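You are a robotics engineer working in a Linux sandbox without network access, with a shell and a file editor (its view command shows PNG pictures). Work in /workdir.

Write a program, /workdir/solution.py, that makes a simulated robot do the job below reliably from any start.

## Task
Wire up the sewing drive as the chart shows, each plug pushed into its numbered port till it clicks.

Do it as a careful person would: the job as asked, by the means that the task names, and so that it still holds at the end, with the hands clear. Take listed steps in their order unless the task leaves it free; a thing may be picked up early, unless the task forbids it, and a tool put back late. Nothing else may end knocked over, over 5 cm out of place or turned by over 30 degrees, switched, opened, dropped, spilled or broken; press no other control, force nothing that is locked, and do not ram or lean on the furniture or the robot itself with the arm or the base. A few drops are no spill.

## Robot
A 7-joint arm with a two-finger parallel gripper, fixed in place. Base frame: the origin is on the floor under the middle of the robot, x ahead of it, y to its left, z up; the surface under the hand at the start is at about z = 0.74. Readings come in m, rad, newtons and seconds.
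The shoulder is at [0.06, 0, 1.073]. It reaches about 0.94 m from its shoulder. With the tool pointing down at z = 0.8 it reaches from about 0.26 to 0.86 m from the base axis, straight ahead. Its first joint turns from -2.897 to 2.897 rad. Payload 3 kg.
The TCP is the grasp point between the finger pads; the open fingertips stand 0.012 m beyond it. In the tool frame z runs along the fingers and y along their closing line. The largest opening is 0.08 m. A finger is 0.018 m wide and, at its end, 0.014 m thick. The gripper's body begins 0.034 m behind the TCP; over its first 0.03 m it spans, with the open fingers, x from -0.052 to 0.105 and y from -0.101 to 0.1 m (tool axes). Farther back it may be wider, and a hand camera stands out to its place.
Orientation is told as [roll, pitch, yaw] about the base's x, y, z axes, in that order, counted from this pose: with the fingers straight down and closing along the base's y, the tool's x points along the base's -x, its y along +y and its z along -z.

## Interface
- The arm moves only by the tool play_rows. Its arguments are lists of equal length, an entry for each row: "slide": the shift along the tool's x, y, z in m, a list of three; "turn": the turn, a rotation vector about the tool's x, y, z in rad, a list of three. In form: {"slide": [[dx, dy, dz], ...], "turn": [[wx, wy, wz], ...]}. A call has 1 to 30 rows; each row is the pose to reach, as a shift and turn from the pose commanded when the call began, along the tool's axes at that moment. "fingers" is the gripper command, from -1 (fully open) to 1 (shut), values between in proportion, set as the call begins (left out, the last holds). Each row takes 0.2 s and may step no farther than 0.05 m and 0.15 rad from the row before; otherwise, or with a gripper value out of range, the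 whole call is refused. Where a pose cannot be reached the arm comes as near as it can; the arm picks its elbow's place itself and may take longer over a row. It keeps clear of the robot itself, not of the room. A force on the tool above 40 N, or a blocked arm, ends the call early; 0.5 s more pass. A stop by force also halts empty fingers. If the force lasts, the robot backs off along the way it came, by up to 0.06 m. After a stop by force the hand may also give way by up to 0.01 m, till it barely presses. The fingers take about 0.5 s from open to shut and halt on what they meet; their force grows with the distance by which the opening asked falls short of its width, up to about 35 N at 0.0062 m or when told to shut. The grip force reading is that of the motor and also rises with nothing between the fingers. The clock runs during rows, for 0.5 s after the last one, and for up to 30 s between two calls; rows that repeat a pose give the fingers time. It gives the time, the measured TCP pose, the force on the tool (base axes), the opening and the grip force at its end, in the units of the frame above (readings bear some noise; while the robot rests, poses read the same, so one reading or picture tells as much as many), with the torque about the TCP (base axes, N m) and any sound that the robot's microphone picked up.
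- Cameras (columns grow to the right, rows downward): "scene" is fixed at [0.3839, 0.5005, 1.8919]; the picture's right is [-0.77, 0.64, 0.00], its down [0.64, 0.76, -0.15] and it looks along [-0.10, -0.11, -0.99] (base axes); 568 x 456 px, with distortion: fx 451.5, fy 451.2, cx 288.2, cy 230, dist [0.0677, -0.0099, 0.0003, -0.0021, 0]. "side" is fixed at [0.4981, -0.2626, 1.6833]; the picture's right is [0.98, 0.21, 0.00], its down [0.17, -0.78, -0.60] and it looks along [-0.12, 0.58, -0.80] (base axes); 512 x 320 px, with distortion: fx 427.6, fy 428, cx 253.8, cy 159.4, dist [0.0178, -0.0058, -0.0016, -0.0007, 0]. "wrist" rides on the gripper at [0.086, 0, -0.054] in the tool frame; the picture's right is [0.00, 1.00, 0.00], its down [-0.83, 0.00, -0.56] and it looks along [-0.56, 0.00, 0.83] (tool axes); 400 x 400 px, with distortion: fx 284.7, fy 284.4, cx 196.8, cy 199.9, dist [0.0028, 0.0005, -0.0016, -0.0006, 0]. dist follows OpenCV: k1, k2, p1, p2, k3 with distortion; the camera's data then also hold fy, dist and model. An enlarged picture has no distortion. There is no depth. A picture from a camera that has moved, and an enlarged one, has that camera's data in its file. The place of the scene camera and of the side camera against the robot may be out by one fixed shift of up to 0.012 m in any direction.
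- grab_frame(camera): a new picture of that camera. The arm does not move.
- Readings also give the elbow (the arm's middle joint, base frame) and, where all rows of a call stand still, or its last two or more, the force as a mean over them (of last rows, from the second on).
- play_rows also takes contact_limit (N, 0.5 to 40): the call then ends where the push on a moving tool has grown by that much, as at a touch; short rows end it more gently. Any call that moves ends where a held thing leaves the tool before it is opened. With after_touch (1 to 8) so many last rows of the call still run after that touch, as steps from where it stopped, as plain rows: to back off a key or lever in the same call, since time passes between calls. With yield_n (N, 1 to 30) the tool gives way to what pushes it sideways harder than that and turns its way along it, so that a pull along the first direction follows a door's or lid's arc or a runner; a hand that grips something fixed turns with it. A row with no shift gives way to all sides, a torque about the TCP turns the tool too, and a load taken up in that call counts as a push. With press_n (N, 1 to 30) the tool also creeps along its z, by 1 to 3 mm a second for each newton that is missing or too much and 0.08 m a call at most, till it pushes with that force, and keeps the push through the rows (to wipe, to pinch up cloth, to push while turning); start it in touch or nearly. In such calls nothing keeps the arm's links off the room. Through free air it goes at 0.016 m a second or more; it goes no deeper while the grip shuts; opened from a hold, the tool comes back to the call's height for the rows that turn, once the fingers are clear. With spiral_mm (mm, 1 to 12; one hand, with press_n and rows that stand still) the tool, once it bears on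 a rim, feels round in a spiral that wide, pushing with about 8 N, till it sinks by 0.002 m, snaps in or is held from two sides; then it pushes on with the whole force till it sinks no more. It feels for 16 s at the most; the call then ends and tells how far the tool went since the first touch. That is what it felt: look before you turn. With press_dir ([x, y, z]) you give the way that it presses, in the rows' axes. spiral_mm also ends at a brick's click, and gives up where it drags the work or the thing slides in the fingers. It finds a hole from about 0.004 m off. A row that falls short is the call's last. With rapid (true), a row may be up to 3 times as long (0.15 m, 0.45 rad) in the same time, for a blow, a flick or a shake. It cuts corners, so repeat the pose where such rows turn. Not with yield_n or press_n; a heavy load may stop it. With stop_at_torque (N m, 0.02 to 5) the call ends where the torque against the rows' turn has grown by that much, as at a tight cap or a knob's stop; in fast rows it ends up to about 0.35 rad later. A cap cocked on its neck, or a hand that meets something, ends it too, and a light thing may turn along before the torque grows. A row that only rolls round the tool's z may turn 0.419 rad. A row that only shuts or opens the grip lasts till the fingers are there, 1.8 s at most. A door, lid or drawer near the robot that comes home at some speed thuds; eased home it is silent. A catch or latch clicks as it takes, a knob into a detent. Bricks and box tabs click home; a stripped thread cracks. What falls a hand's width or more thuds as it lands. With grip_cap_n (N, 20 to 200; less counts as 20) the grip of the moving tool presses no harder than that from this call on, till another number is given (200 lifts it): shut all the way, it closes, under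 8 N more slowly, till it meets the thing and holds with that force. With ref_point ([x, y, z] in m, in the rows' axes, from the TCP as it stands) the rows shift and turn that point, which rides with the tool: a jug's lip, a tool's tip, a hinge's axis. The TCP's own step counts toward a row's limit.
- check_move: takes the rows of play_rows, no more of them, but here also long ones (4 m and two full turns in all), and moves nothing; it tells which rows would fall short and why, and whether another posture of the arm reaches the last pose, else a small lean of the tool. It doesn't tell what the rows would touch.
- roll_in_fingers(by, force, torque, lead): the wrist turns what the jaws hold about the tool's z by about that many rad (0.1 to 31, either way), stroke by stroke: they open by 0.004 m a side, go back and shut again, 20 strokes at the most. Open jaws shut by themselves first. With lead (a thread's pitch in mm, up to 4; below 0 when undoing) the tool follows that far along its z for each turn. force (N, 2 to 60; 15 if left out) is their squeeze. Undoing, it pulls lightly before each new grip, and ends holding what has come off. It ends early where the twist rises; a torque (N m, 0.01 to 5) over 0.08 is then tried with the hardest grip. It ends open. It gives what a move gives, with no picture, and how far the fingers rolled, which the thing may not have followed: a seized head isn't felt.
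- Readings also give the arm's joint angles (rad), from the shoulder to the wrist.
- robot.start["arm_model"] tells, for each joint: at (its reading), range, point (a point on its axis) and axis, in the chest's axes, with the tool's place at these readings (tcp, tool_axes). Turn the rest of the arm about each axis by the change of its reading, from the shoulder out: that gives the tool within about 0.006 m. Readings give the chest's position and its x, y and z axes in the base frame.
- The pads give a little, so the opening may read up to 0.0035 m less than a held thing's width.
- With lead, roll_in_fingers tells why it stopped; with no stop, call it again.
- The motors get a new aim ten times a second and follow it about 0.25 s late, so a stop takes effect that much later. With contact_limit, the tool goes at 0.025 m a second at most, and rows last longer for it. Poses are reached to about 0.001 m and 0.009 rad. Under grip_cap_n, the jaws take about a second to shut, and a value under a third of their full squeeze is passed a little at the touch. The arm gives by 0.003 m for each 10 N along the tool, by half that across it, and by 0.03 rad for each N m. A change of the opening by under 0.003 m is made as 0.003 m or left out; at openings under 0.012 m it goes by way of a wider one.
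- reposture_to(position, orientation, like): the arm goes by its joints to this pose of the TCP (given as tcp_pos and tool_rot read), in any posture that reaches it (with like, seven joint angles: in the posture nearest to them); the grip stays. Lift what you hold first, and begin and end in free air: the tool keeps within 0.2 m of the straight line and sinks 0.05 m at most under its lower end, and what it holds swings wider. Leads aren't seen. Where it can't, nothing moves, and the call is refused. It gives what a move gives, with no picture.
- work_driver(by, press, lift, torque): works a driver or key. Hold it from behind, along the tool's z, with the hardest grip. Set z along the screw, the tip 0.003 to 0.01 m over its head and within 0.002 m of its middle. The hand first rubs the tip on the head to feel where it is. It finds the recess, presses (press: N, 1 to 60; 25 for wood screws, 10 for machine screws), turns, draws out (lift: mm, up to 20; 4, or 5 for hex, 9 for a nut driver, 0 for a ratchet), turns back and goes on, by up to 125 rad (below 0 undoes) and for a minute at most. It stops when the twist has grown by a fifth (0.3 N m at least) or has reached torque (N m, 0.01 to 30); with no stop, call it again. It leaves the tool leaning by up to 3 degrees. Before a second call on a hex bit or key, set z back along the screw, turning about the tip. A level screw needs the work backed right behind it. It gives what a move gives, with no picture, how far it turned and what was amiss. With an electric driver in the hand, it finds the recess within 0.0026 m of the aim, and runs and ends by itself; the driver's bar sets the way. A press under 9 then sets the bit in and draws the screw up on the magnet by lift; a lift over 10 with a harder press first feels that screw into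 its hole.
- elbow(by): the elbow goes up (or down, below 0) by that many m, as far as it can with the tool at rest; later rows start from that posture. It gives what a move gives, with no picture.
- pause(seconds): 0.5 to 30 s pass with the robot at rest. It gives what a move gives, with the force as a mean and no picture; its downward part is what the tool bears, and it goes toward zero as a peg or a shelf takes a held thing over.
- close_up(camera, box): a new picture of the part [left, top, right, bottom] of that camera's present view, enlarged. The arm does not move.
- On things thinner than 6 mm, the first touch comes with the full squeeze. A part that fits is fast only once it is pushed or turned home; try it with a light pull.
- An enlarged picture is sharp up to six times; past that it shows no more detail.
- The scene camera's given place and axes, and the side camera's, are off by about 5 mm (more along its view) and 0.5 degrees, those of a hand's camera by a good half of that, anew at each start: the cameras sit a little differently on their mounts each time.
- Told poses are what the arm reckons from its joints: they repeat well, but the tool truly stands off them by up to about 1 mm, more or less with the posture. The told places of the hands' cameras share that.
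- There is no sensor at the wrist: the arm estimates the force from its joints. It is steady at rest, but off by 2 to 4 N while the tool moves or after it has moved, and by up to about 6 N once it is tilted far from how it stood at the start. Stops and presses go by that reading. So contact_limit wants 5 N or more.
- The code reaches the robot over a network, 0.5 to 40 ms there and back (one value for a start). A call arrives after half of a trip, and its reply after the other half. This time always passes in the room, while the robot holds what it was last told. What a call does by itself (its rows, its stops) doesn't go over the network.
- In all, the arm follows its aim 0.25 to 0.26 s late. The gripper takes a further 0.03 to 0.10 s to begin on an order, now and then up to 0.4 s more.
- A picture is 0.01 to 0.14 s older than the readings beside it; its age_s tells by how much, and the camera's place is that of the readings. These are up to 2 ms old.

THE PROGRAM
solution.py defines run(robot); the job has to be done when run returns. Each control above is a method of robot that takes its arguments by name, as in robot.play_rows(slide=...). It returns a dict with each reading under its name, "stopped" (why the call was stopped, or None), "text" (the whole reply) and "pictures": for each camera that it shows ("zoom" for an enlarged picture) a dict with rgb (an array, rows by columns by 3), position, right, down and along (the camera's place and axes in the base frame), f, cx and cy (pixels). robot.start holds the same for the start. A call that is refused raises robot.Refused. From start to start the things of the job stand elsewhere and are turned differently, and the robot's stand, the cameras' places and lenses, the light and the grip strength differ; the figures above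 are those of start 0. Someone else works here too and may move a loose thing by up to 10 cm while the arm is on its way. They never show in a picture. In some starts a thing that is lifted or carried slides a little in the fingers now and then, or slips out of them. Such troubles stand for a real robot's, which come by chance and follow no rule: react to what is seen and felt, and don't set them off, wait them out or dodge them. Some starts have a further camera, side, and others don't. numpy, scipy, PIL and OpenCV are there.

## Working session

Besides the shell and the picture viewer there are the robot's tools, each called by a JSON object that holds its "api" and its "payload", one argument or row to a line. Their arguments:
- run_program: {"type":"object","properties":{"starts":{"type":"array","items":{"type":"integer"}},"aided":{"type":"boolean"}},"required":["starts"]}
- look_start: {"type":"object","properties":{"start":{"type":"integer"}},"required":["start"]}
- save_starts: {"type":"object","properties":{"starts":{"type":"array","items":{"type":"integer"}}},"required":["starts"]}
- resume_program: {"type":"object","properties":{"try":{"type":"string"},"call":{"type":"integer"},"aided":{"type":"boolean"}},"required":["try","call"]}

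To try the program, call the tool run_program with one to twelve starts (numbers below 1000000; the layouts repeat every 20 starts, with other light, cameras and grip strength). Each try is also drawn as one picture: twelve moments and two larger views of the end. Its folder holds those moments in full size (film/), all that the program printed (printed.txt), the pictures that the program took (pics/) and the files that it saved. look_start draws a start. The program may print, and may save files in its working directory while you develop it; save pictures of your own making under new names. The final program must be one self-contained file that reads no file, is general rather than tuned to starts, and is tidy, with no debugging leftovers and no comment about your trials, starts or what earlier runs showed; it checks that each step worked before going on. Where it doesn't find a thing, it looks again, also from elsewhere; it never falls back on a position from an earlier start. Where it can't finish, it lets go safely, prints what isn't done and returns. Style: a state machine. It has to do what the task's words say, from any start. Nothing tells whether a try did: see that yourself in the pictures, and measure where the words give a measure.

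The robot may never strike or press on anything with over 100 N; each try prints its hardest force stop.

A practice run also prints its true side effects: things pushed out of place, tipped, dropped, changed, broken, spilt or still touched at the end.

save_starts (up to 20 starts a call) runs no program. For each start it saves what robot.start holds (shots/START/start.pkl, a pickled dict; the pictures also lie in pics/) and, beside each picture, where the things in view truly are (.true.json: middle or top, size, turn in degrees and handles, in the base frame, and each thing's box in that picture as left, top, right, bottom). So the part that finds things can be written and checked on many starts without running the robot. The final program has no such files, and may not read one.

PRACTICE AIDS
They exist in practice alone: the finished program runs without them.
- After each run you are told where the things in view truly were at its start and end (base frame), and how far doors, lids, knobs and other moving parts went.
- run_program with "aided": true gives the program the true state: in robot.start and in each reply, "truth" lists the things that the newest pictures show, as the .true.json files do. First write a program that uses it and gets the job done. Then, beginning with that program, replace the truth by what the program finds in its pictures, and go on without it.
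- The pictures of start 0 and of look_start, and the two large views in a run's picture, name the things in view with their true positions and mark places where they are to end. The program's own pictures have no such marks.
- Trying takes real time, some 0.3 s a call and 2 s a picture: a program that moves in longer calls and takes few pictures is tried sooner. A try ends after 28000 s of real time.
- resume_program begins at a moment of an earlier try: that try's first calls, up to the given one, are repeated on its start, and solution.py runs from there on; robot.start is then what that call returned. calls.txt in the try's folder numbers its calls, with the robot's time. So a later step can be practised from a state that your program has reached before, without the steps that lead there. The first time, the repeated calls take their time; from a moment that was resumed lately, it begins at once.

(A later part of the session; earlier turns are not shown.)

View /workdir/v/sc0.png

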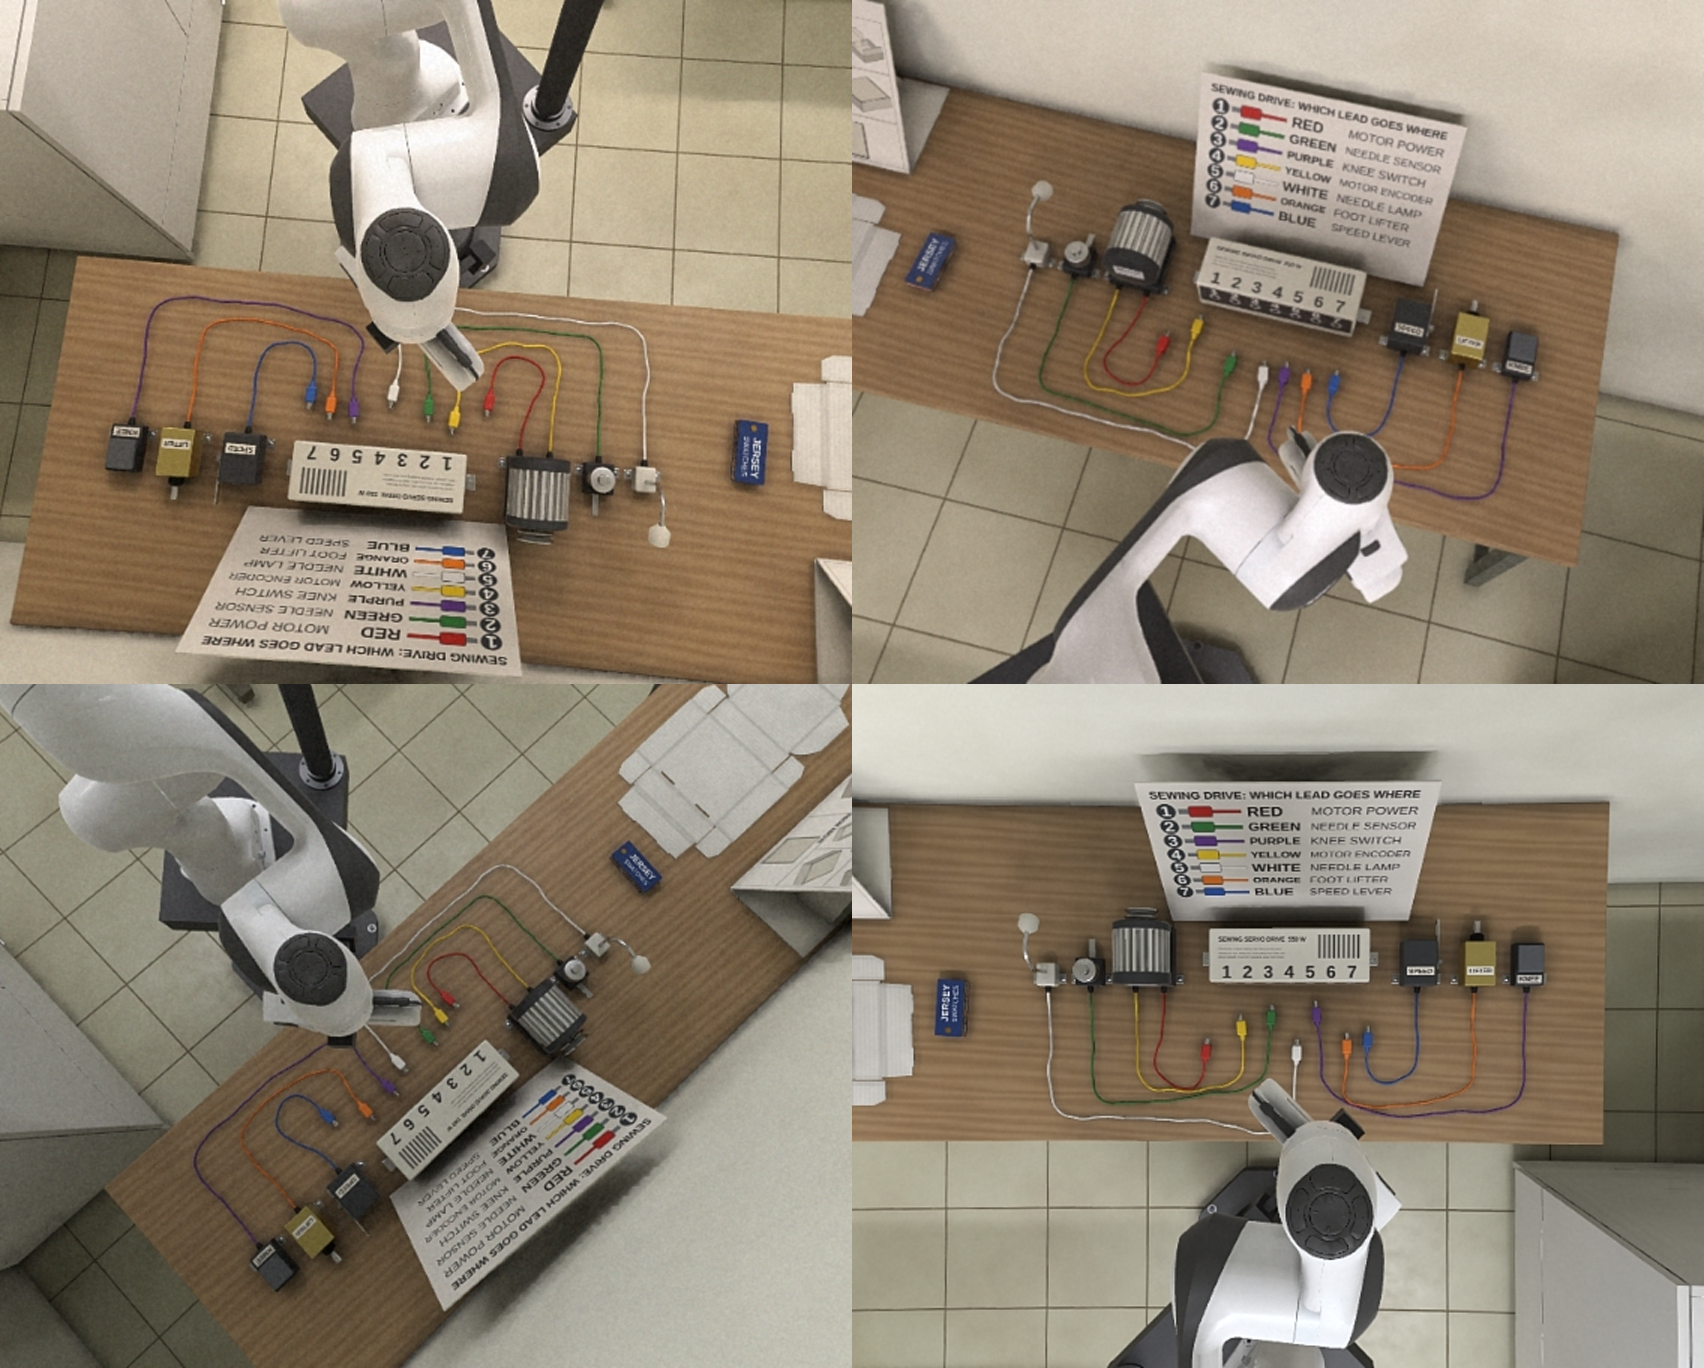

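View /workdir/v/sc1.png

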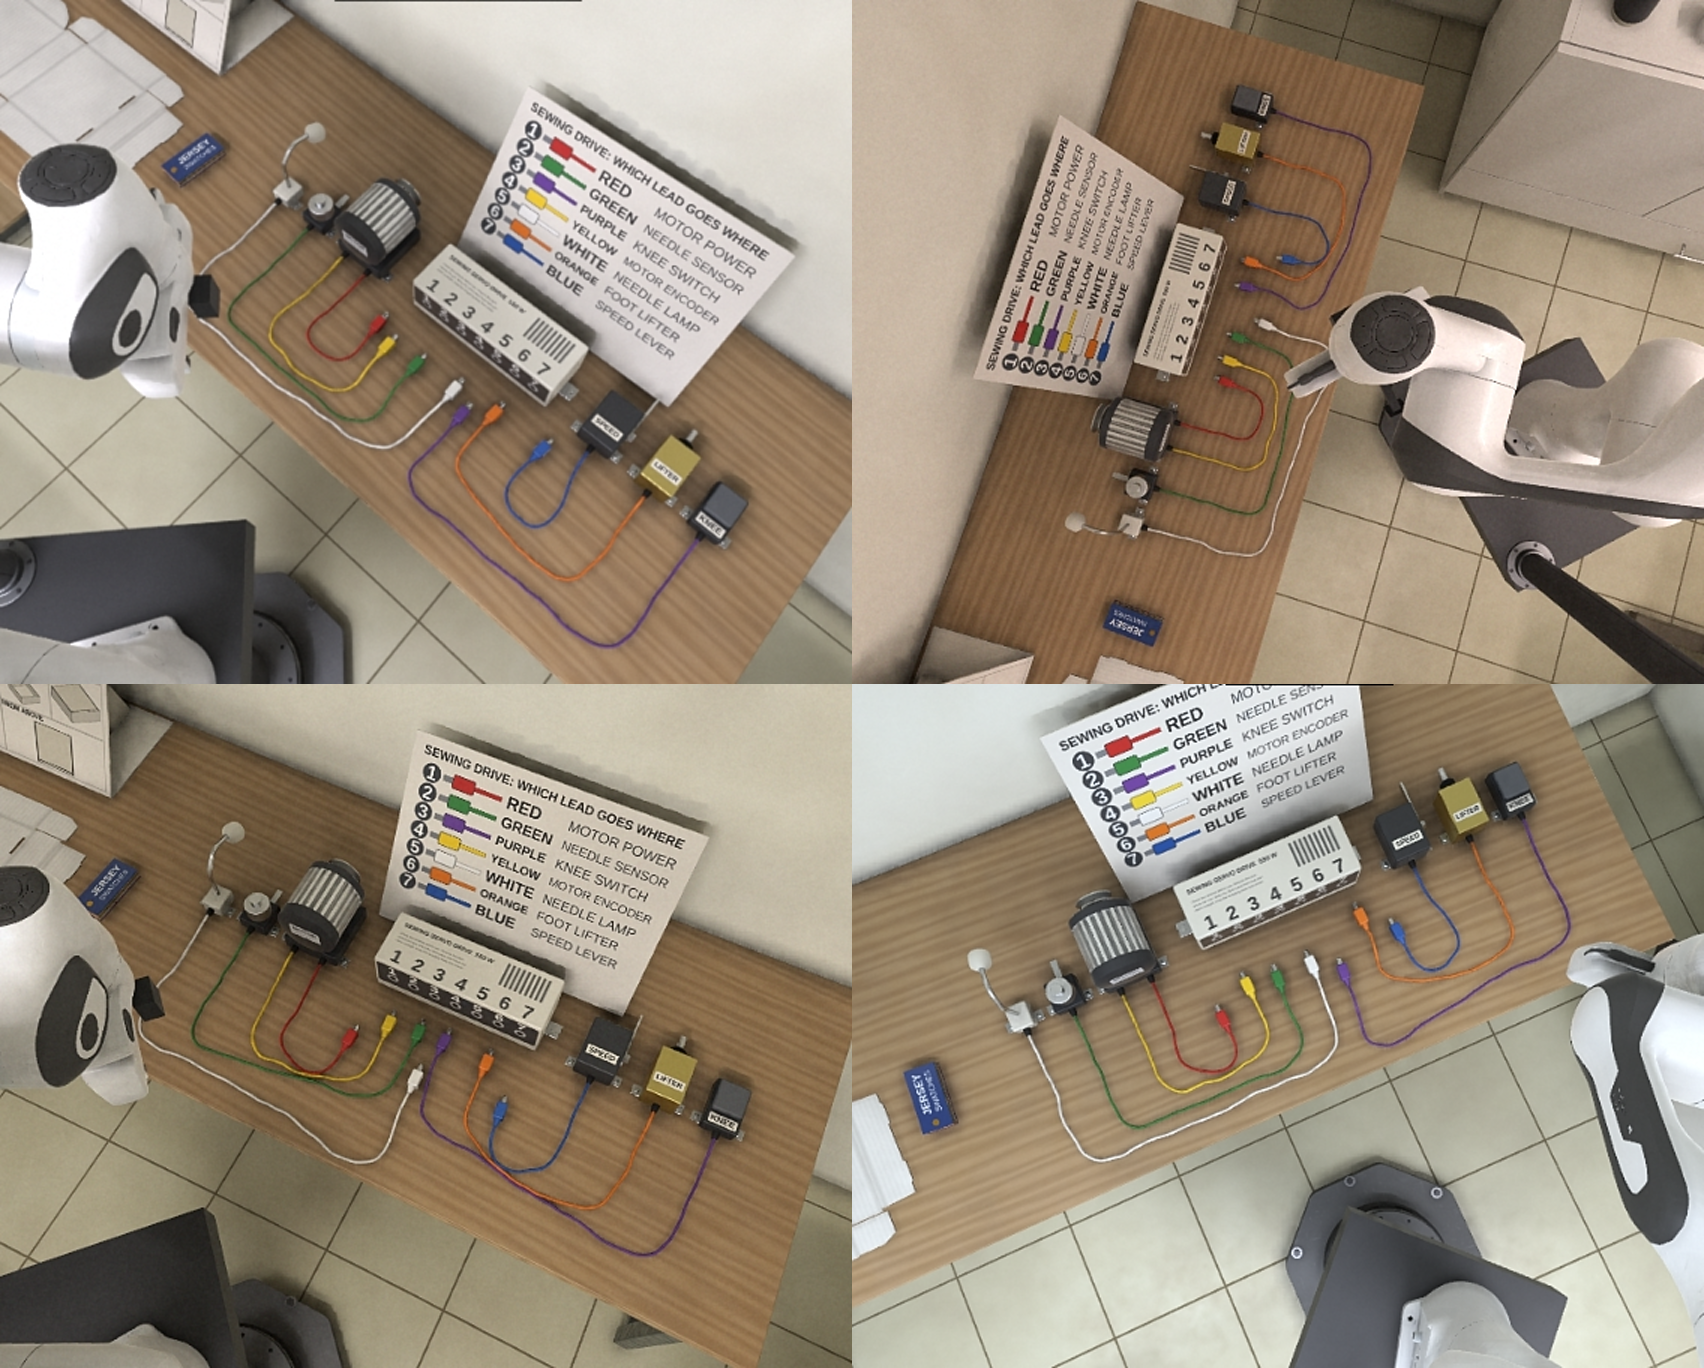

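View /workdir/v/sc2.png

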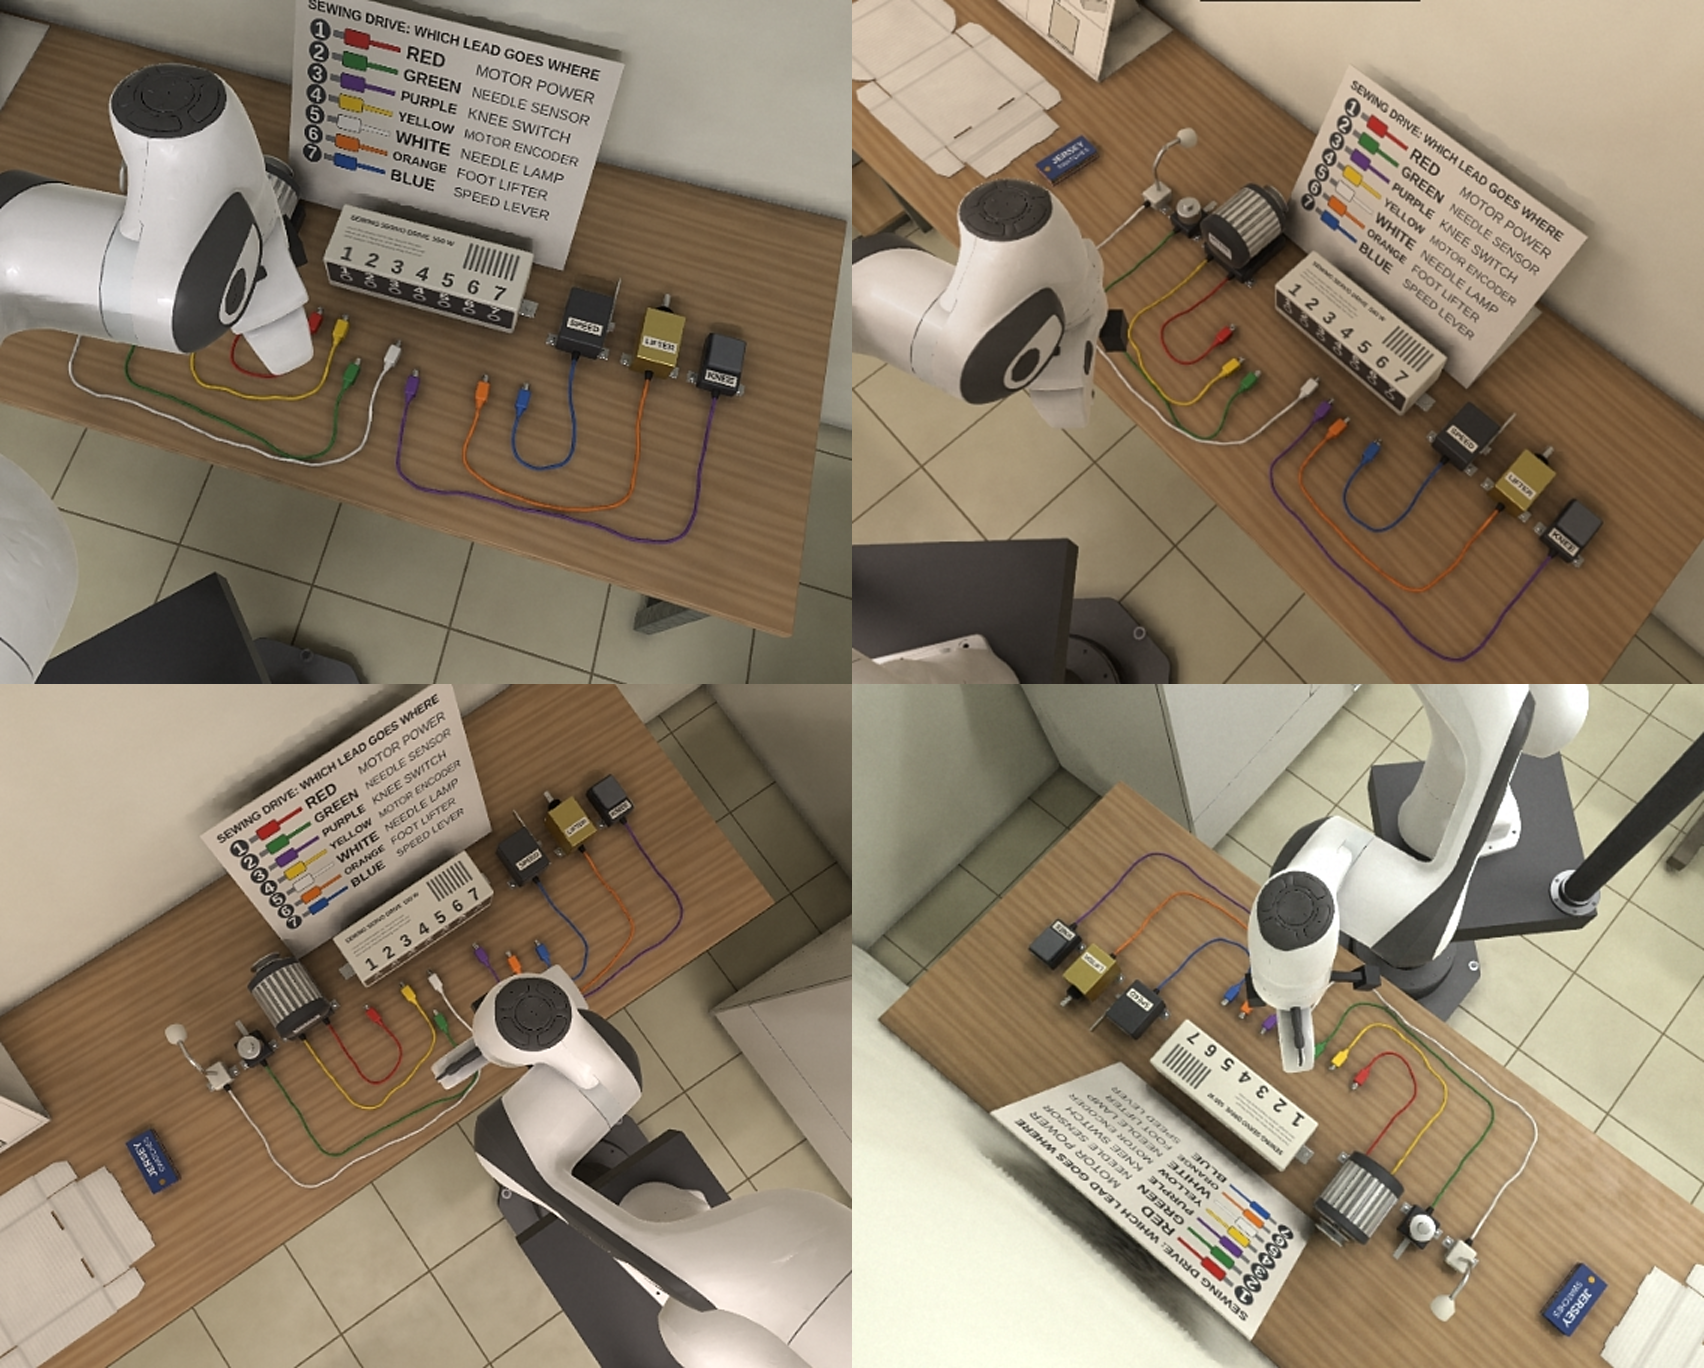

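View /workdir/v/sc3.png

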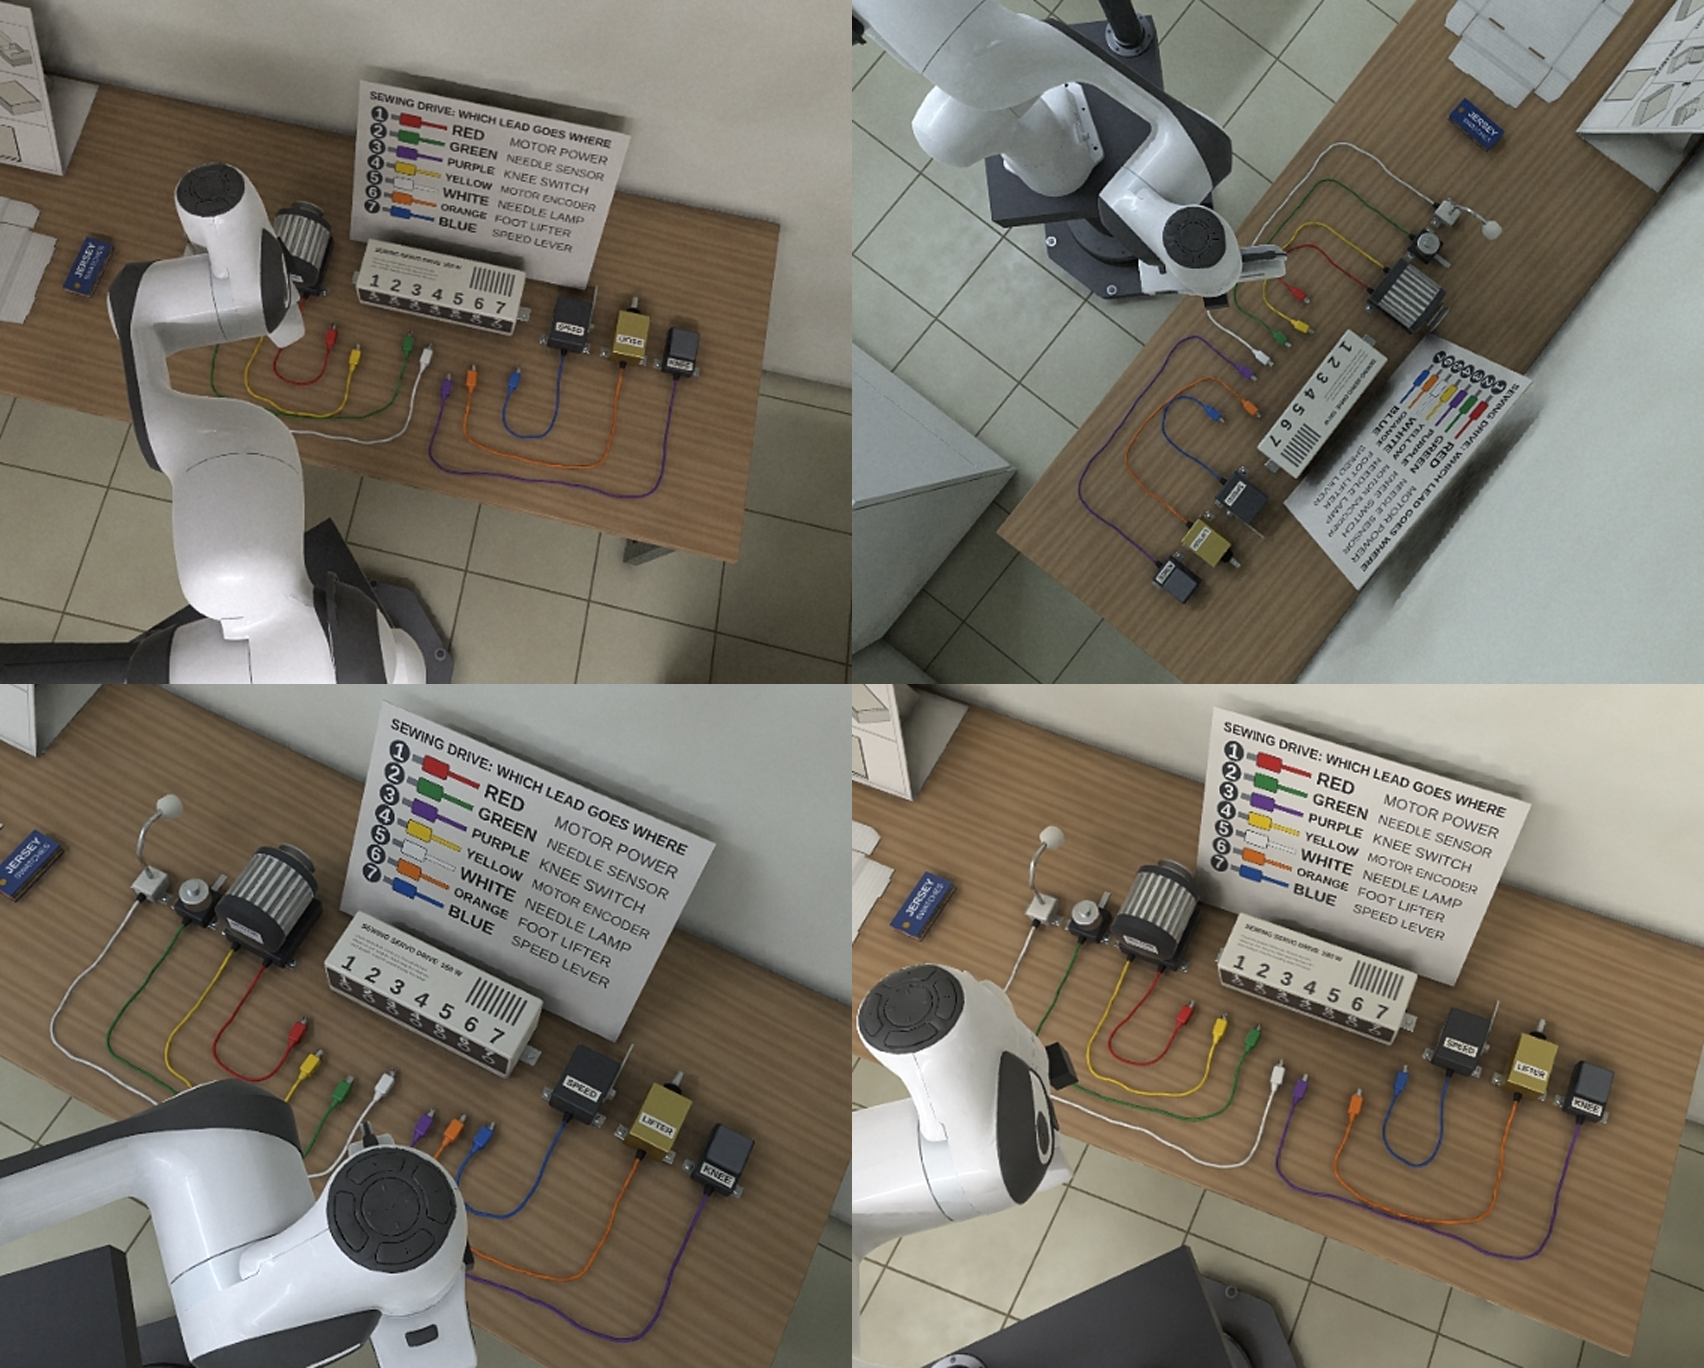

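View /workdir/v/sc4.png

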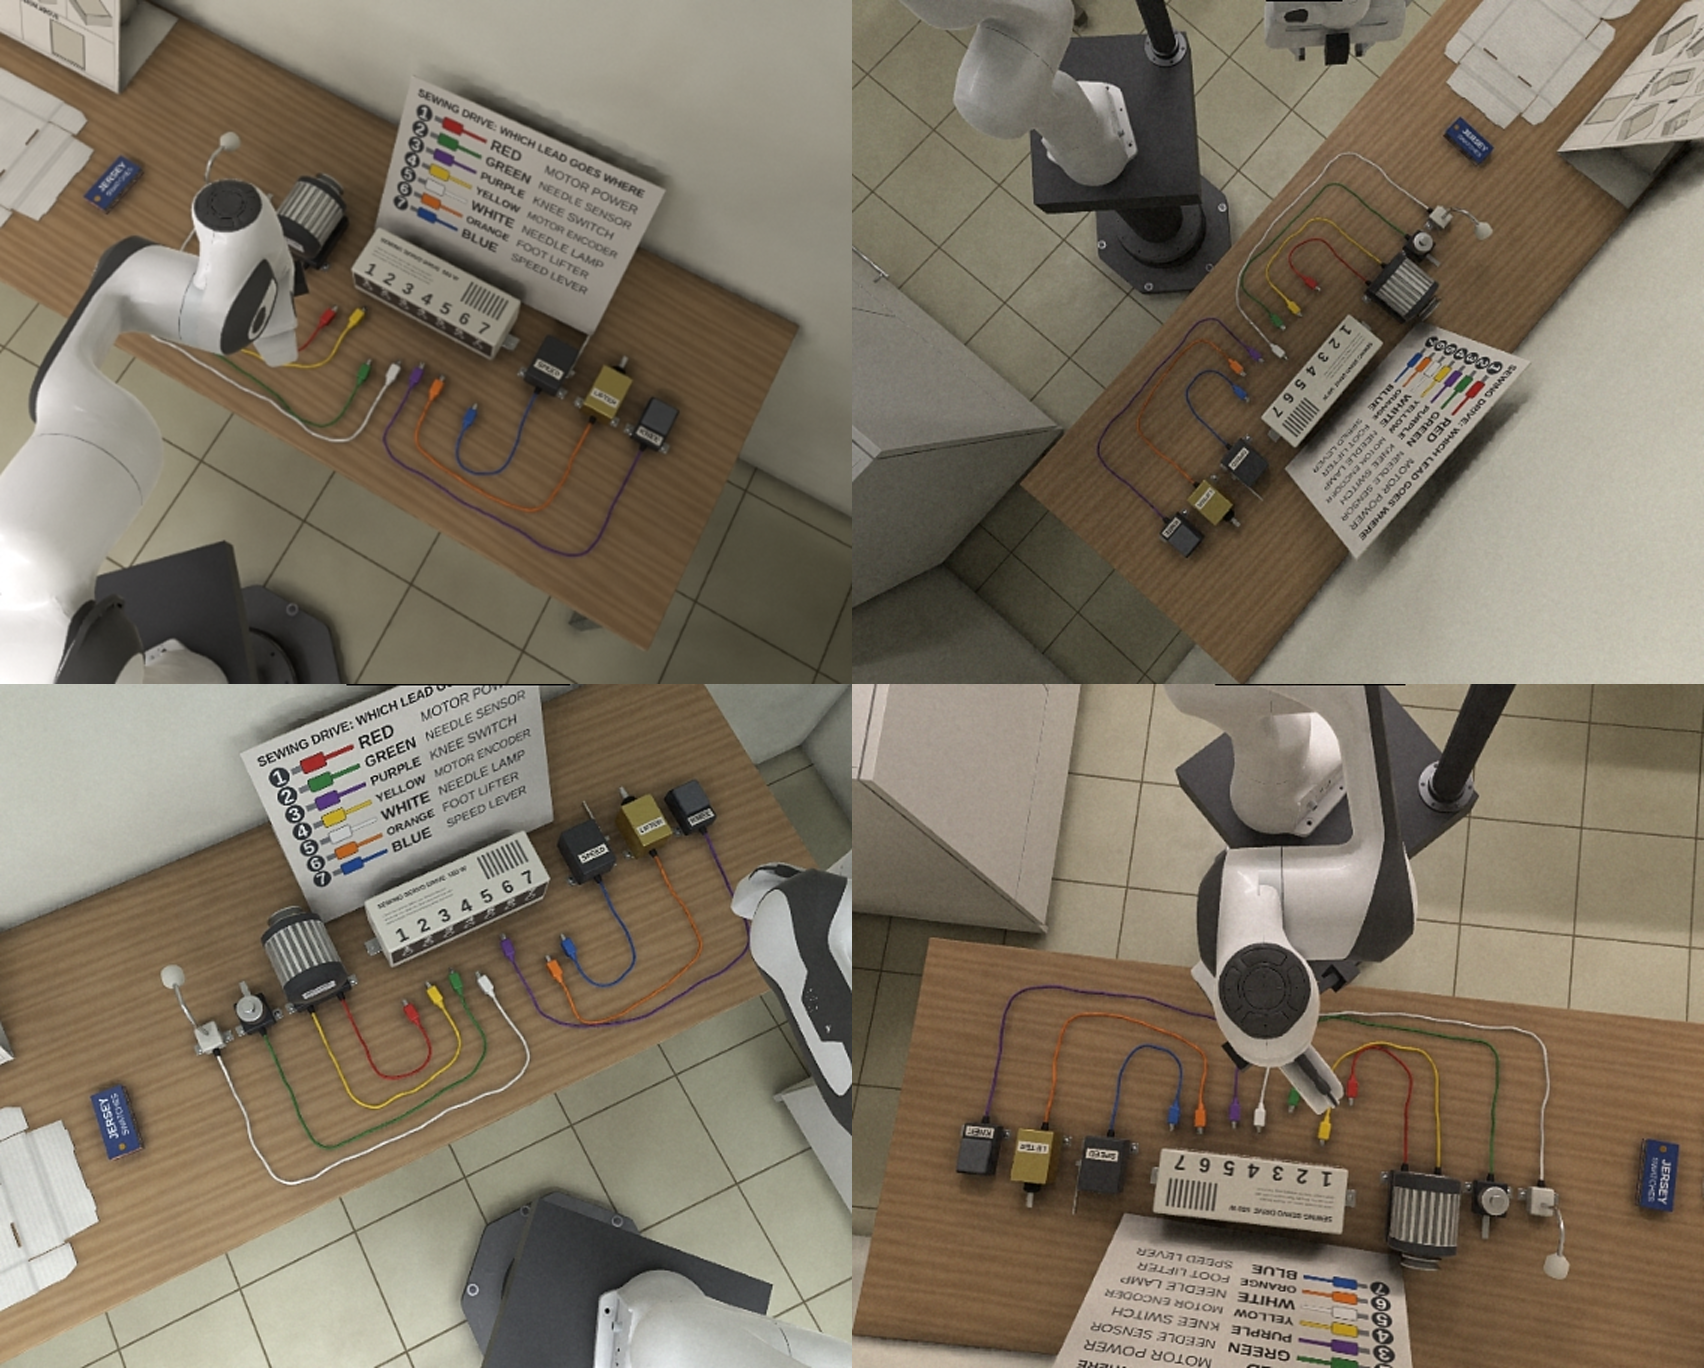

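```bash
cd /workdir; python3 -c "
import json,numpy as np,glob
for i in range(20):
    T={}
    for f in glob.glob(f'shots/{i}/pics/*.true.json'):
        for t in json.load(open(f))['things']: T[t['name']]=t
    c=T['wiring chart']; a=np.radians(c['yaw']); R=np.array([[np.cos(a),np.sin(a)],[-np.sin(a),np.cos(a)]])
    s=f'{i} chart {c[\"centre\"]} {c[\"yaw\"]} {c[\"size\"]}|'
    for n in 'red yellow green white purple orange blue'.split():
        t=T.get(n+' plug')
        if t is None: s+=' -';continue
        p=R@(np.array(t['centre'][:2])-c['centre'][:2])
        s+=f' {n[0]}({p[0]*1e3:.0f},{p[1]*1e3:.0f},{t[\"yaw\"]-c[\"yaw\"]:.0f})'
    print(s, [n for n in T if 'plug' not in n and 'lead' not in n and 'chart' not in n])
"
```

```text
0 chart [0.592, 0.592, 0.873] -44.0 [0.42, 0.193, 0.265]| r(-174,-290,-8) y(-118,-258,-8) g(-73,-275,2) w(-12,-295,-9) p(51,-265,6) o(89,-270,-2) b(125,-285,-2) []Traceback (most recent call last):
  File "<string>", line 7, in <module>
    c=T['wiring chart']; a=np.radians(c['yaw']); R=np.array([[np.cos(a),np.sin(a)],[-np.sin(a),np.cos(a)]])
      ~^^^^^^^^^^^^^^^^
KeyError: 'wiring chart'
```

```bash
cd /workdir; python3 -c "
import json,numpy as np,glob
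for i in range(20):
    T={}
    for f in glob.glob(f'shots/{i}/pics/*.true.json'):
        for t in json.load(open(f))['things']: T[t['name']]=t
    s=f'{i} '
    c=T.get('wiring chart')
    if c: s+=f'chart {c[\"centre\"]} {c[\"yaw\"]} |'
    for n in 'red yellow green white purple orange blue'.split():
        t=T.get(n+' plug')
        if t is None: s+=' -';continue
        p=t['centre']
        s+=f' {n[0]}({p[0]*1e3:.0f},{p[1]*1e3:.0f},{t[\"yaw\"]:.0f})'
    print(s, p[2],[n for n in T if 'plug' not in n and 'lead' not in n and 'chart' not in n])
"; python3 -c "
import torch" ; python3 -c "import sklearn"; python3 -c "import mujoco"; python3 -c "import matplotlib"; python3 --version; which gcc g++
```

```text
0 chart [0.592, 0.592, 0.873] -44.0 | r(265,504,-52) y(328,488,-52) g(348,445,-42) w(378,388,-53) p(445,366,-38) o(469,336,-46) b(484,300,-46) 0.748 []
1  r(367,539,-50) y(431,536,-48) g(446,449,-50) w(484,405,-38) p(513,386,-44) o(539,357,-41) b(578,331,-45) 0.748 []
2 chart [0.613, 0.562, 0.873] -49.0 | r(303,440,-41) y(338,427,-49) g(378,404,-45) w(430,348,-44) p(476,331,-40) o(522,290,-47) b(536,219,-39) 0.748 []
3  r(361,503,-53) y(436,488,-39) g(487,464,-48) w(475,387,-47) p(548,410,-40) o(546,332,-46) b(581,314,-47) 0.748 []
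4  r(365,507,-41) y(377,468,-43) g(421,434,-44) w(475,388,-45) p(484,348,-44) o(533,345,-48) b(598,286,-51) 0.748 []
5  r(412,516,-51) y(444,490,-47) g(477,454,-47) w(474,396,-52) p(558,394,-39) o(596,362,-49) b(565,295,-39) 0.748 []
6  r(425,391,-48) y(488,393,-40) g(526,365,-40) w(498,296,-42) p(557,338,-46) o(605,285,-43) b(598,209,-40) 0.748 []
7  r(368,507,-42) y(431,490,-42) g(458,450,-50) w(499,409,-46) p(505,357,-49) o(598,363,-43) b(596,301,-41) 0.748 []
8  r(414,460,-51) y(441,433,-46) g(425,368,-52) w(487,365,-52) p(489,313,-44) o(568,261,-42) b(610,226,-45) 0.748 []
9  r(377,527,-44) y(389,472,-50) g(417,447,-43) w(510,435,-41) p(529,398,-40) o(550,369,-47) b(599,332,-39) 0.748 []
10  r(635,201,-83) y(633,128,-88) g(559,109,-96) w(623,77,-92) p(616,-18,-91) o(571,-57,-96) b(559,-111,-97) 0.748 []
11 chart [0.585, 0.611, 0.873] -45.0 | r(266,466,-44) y(299,432,-47) g(336,414,-50) w(379,375,-50) p(409,356,-48) o(444,323,-39) b(470,297,-44) 0.748 []
12  r(316,476,-43) y(331,423,-46) g(419,396,-39) w(434,361,-50) p(434,298,-45) o(478,288,-40) b(537,249,-53) 0.748 []
13  r(377,429,-46) y(438,427,-37) g(455,384,-48) w(487,346,-45) p(510,311,-42) o(578,312,-51) b(580,242,-44) 0.748 []
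14  r(439,418,-41) y(444,370,-48) g(475,323,-46) w(530,316,-46) p(563,251,-46) o(598,234,-50) b(630,215,-52) 0.748 []
15  r(285,518,-52) y(325,478,-42) g(362,444,-49) w(372,378,-38) p(394,346,-47) o(456,294,-41) b(531,299,-44) 0.748 []
16  r(402,534,-52) y(450,521,-52) g(437,423,-37) w(484,410,-41) p(520,394,-42) o(546,365,-42) b(586,304,-41) 0.748 []
17  r(377,442,-43) y(428,402,-53) g(453,364,-52) w(517,362,-46) p(520,312,-46) o(543,272,-50) b(598,277,-49) 0.748 []
18  r(364,488,-38) y(402,463,-38) g(434,439,-50) w(445,395,-38) p(513,381,-51) o(504,301,-44) b(546,290,-45) 0.748 []
19 chart [0.581, 0.607, 0.873] -47.0 | r(268,458,-43) y(342,481,-50) g(346,412,-52) w(407,403,-43) p(432,373,-42) o(478,347,-39) b(508,319,-46) 0.748 []
Python 3.13.15Traceback (most recent call last):
  File "<string>", line 2, in <module>
    import torch
ModuleNotFoundError: No module named 'torch'
Traceback (most recent call last):
  File "<string>", line 1, in <module>
    import sklearn
ModuleNotFoundError: No module named 'sklearn'
Traceback (most recent call last):
  File "<string>", line 1, in <module>
    import matplotlib
ModuleNotFoundError: No module named 'matplotlib'
which: no gcc in (/usr/local/sbin:/usr/local/bin:/usr/sbin:/usr/bin:/sbin:/bin)
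which: no g++ in (/usr/local/sbin:/usr/local/bin:/usr/sbin:/usr/bin:/sbin:/bin)
```

```bash
cd /workdir; cat > lib0.py <<'EOF'
import numpy as np, pickle, cv2
from scipy.spatial.transform import Rotation as Rot
R0=np.diag([-1.,1.,-1.])
def rot_of(rpy): return Rot.from_euler('xyz',rpy).as_matrix()@R0
def tool_R(yaw,pitch=0.0):
    return Rot.from_euler('z',yaw).as_matrix()@Rot.from_euler('y',pitch).as_matrix()@R0
class Arm:
    def __init__(s,robot):
        s.r=robot; s.last=robot.start; s.n=0
    @property
    def p(s): return np.array(s.last['tcp_pos'])
    @property
    def R(s): return rot_of(s.last['tool_rot'])
    def move(s,p,R=None,step=0.04,astep=0.12,hold=0,**kw):
        p0,R_0=s.p,s.R
        if R is None: R=R_0
        d=R_0.T@(np.array(p)-p0); w=Rot.from_matrix(R_0.T@R).as_rotvec()
        n=int(max(1,np.ceil(np.linalg.norm(d)/step),np.ceil(np.linalg.norm(w)/astep)))
        f=[(i+1)/n for i in range(n)]+[1]*hold
        s.last=s.r.play_rows(slide=[(d*k).tolist() for k in f],turn=[(w*k).tolist() for k in f],**kw)
        return s.last
    def save(s,name,rep):
        pickle.dump(rep,open(name+'.pkl','wb'))
EOF
cat lib0.py > solution.py; cat >> solution.py <<'EOF'
def run(robot):
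    a=Arm(robot)
    yaw=np.radians(46); u=np.array([np.cos(yaw),np.sin(yaw),0]); v=np.array([-u[1],u[0],0])
    c=np.array([0.592,0.592,0])
    def P(f,l,z): return c+u*f+v*l+np.array([0,0,z])
    r=a.move(P(-0.28,0,0.95),tool_R(yaw)); print(r['text']); print(list(r), list(r['pictures']))
    r=robot.grab_frame(camera='wrist'); a.save('e0',r); print(r['text'])
    r=a.move(P(-0.24,0,0.86),tool_R(yaw)); print(r['text'])
    r=robot.grab_frame(camera='wrist'); a.save('e1',r)
    r=robot.close_up(camera='wrist',box=[100,100,300,300]); a.save('e2',r); print(r['text'])
    r=a.move(P(-0.24,0,0.84),tool_R(yaw,np.radians(-25))); print(r['text'])
    r=robot.grab_frame(camera='wrist'); a.save('e3',r)
    r=robot.close_up(camera='wrist',box=[150,150,250,250]); a.save('e4',r); print(r['text'])
    r=robot.close_up(camera='side',box=[220,110,400,260]); a.save('e5',r); print(r['text'])
    r=robot.close_up(camera='scene',box=[170,230,350,360]); a.save('e6',r); print(r['text'])
EOF
```

```text
(no output)
```

{"api": "run_program", "payload": {
  "starts": [0],
  "aided": true
}}

```text
start 0: the program ran to its end; ended at 5 s after 10 calls; force stops 0; side effects: none; picture: runs/002_start0/film.png
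truly, at the start (base frame, m): red lead middle [0.208, 0.522, 0.744]; red plug middle [0.265, 0.504, 0.748], turned -52.0 degrees; yellow lead middle [0.2, 0.504, 0.744]; yellow plug middle [0.328, 0.488, 0.748], turned -52.0 degrees; green lead middle [0.168, 0.49, 0.743]; green plug middle [0.348, 0.445, 0.748], turned -42.0 degrees; white lead middle [0.137, 0.481, 0.743]; white plug middle [0.378, 0.388, 0.748], turned -53.0 degrees; blue lead middle [0.503, 0.232, 0.744]; blue plug middle [0.484, 0.3, 0.748], turned -46.0 degrees; orange lead middle [0.509, 0.182, 0.743]; orange plug middle [0.469, 0.336, 0.748], turned -46.0 degrees; purple lead middle [0.508, 0.142, 0.743]; purple plug middle [0.445, 0.366, 0.748], turned -38.0 degrees; wiring chart middle [0.592, 0.592, 0.873], turned -44.0 degrees
truly, at the end (base frame, m): red lead middle [0.208, 0.522, 0.744]; red plug middle [0.265, 0.504, 0.748], turned -52.0 degrees; yellow lead middle [0.2, 0.504, 0.744]; yellow plug middle [0.328, 0.488, 0.748], turned -52.0 degrees; green lead middle [0.168, 0.49, 0.743]; green plug middle [0.348, 0.445, 0.748], turned -42.0 degrees; white lead middle [0.137, 0.481, 0.743]; white plug middle [0.378, 0.388, 0.748], turned -53.0 degrees; blue lead middle [0.503, 0.232, 0.744]; blue plug middle [0.484, 0.3, 0.748], turned -46.0 degrees; orange lead middle [0.509, 0.182, 0.743]; orange plug middle [0.469, 0.336, 0.748], turned -46.0 degrees; purple lead middle [0.508, 0.142, 0.743]; purple plug middle [0.445, 0.366, 0.748], turned -38.0 degrees; wiring chart middle [0.592, 0.592, 0.873], turned -44.0 degrees
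t: 2.0
tcp_pos: [0.3977, 0.3911, 0.95]
tool_rot: [0.0, 0.0, 0.806]
wrist_force: [0.7, 0.3, 1.0]
torque: [-0.07, -0.08, -0.16]
width: 0.0802
grip_force: 0.1
joint angles: [1.087, 0.079, -0.229, 2.314, 0.024, 0.75, 0.035]
elbow: [0.125, 0.0839, 1.3818]
joints allow a turn about the tool's z of: [1.92, -3.665]
chest position: [-0.0001, -0.0, 1.073]
chest axes: [[1.0, 0.0, 0.0], [0.0, 1.0, 0.0], [0.0, 0.0, 1.0]]
['stopped', 'text', 't', 'tcp_pos', 'tool_rot', 'wrist_force', 'torque', 'width', 'grip_force', 'joint angles', 'elbow', "joints allow a turn about the tool's z of", 'chest position', 'chest axes', 'truth', 'pictures'] []
taken
t: 3.2
tcp_pos: [0.4256, 0.4188, 0.8599]
tool_rot: [0.0, 0.0, 0.801]
wrist_force: [-0.6, 0.0, 1.3]
torque: [-0.06, -0.11, -0.04]
width: 0.0802
grip_force: 0.1
joint angles: [1.082, 0.361, -0.223, 2.201, 0.141, 0.593, -0.045]
elbow: [0.1639, 0.1569, 1.34]
joints allow a turn about the tool's z of: [2.618, -4.363]
chest position: [0.0, 0.0002, 1.073]
chest axes: [[1.0, 0.0, -0.0001], [0.0, 1.0, -0.0002], [0.0001, 0.0002, 1.0]]
2.00 times; it has an f, cx and cy of its own
t: 4.6
tcp_pos: [0.4245, 0.4189, 0.8406]
tool_rot: [0.002, -0.436, 0.799]
wrist_force: [-1.8, -0.4, -1.0]
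torque: [-0.12, -0.4, -0.05]
width: 0.0802
grip_force: 0.1
joint angles: [0.946, 0.393, -0.037, 2.445, 0.257, -0.134, -0.147]
elbow: [0.1779, 0.158, 1.3331]
joints allow a turn about the tool's z of: [3.142, -4.887]
chest position: [0.0002, -0.0004, 1.073]
chest axes: [[1.0, 0.0, -0.0003], [0.0, 1.0, 0.0003], [0.0003, -0.0003, 1.0]]
3.99 times; it has an f, cx and cy of its own
2.14 times; it has an f, cx and cy of its own
3.17 times; it has an f, cx and cy of its own
```

```bash
cd /workdir; ls -R runs/002_start0 | head -50; cat runs/002_start0/calls.txt; python3 -c "
import pickle,cv2,numpy as np
ims=[]
for i in range(7):
    r=pickle.load(open(f'runs/002_start0/e{i}.pkl','rb'))
    for k,p in r['pictures'].items():
        print(i,k,{a:(b if a!='rgb' else b.shape) for a,b in p.items()})
        ims.append(cv2.resize(p['rgb'],(600,600),interpolation=cv2.INTER_CUBIC))
ims=ims[:6]
cv2.imwrite('v/a.png',np.vstack([np.hstack(ims[:3]),np.hstack(ims[3:])])[:,:,::-1])
"
```

```text
runs/002_start0:
calls.txt
e0.pkl
e1.pkl
e2.pkl
e3.pkl
e4.pkl
e5.pkl
e6.pkl
film
film.png
pics
printed.txt
solution.py

runs/002_start0/film:
00_0s.png
01_0s.png
02_0s.png
03_0s.png
04_0s.png
05_0s.png
06_5s.png
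07_5s.png
08_5s.png
09_5s.png
10_5s.png
11_5s.png

runs/002_start0/pics:
000_scene.json
000_scene.png
000_side.json
000_side.png
000_wrist.json
000_wrist.png
002_wrist.json
002_wrist.png
004_wrist.json
004_wrist.png
005_zoom.json
005_zoom.png
007_wrist.json
007_wrist.png
008_zoom.json
008_zoom.png
009_zoom.json
009_zoom.png
010_zoom.json
010_zoom.png
1 2.0 s play_rows
2 2.1 s grab_frame
3 3.2 s play_rows
4 3.2 s grab_frame
5 3.2 s close_up
6 4.6 s play_rows
7 4.6 s grab_frame
8 4.6 s close_up
9 4.6 s close_up
10 4.6 s close_up
0 wrist {'position': array([0.3381, 0.3288, 1.0037]), 'right': array([-7.226e-01,  6.913e-01, -1.000e-04]), 'down': array([0.5707, 0.5966, 0.5642]), 'along': array([ 0.39  ,  0.4076, -0.8257]), 'f': 284.7, 'cx': 196.8, 'cy': 199.9, 'fy': 284.4, 'dist': array([ 0.0028,  0.0005, -0.0016, -0.0006,  0.    ]), 'model': 'radial', 'age_s': 0.045, 'rgb': (400, 400, 3)}
1 wrist {'position': array([0.3655, 0.3568, 0.9133]), 'right': array([-0.7183,  0.6958,  0.0009]), 'down': array([0.5753, 0.5933, 0.5631]), 'along': array([ 0.3912,  0.4049, -0.8265]), 'f': 284.7, 'cx': 196.8, 'cy': 199.9, 'fy': 284.4, 'dist': array([ 0.0028,  0.0005, -0.0016, -0.0006,  0.    ]), 'model': 'radial', 'age_s': 0.021, 'rgb': (400, 400, 3)}
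2 zoom {'position': array([0.3652, 0.3569, 0.9133]), 'right': array([-0.7176,  0.6965,  0.0011]), 'down': array([0.576 , 0.5928, 0.5629]), 'along': array([ 0.3914,  0.4045, -0.8266]), 'f': 568.7, 'cx': 193.4, 'cy': 199.3, 'age_s': 0.041, 'rgb': (400, 400, 3)}
3 wrist {'position': array([0.3546, 0.3461, 0.8527]), 'right': array([-0.7178,  0.6963,  0.0023]), 'down': array([0.3571, 0.3653, 0.8597]), 'along': array([ 0.5977,  0.6179, -0.5108]), 'f': 284.7, 'cx': 196.8, 'cy': 199.9, 'fy': 284.4, 'dist': array([ 0.0028,  0.0005, -0.0016, -0.0006,  0.    ]), 'model': 'radial', 'age_s': 0.026, 'rgb': (400, 400, 3)}
4 zoom {'position': array([0.3548, 0.3459, 0.8527]), 'right': array([-0.7173,  0.6968,  0.0022]), 'down': array([0.3572, 0.3651, 0.8597]), 'along': array([ 0.5982,  0.6175, -0.5107]), 'f': 1136.9, 'cx': 187.1, 'cy': 199.3, 'age_s': 0.046, 'rgb': (400, 400, 3)}
5 zoom {'position': array([ 0.4981, -0.2626,  1.6833]), 'right': array([0.9779, 0.2092, 0.    ]), 'down': array([ 0.1678, -0.7842, -0.5973]), 'along': array([-0.125 ,  0.5841, -0.802 ]), 'f': 913.4, 'cx': 136.0, 'cy': 105.2, 'age_s': 0.079, 'rgb': (320, 512, 3)}
6 zoom {'position': array([0.3839, 0.5005, 1.8919]), 'right': array([-0.7658,  0.6431,  0.    ]), 'down': array([ 0.6358,  0.7572, -0.1495]), 'along': array([-0.0962, -0.1145, -0.9888]), 'f': 1430.9, 'cx': 372.1, 'cy': 21.6, 'age_s': 0.052, 'rgb': (453, 568, 3)}
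```

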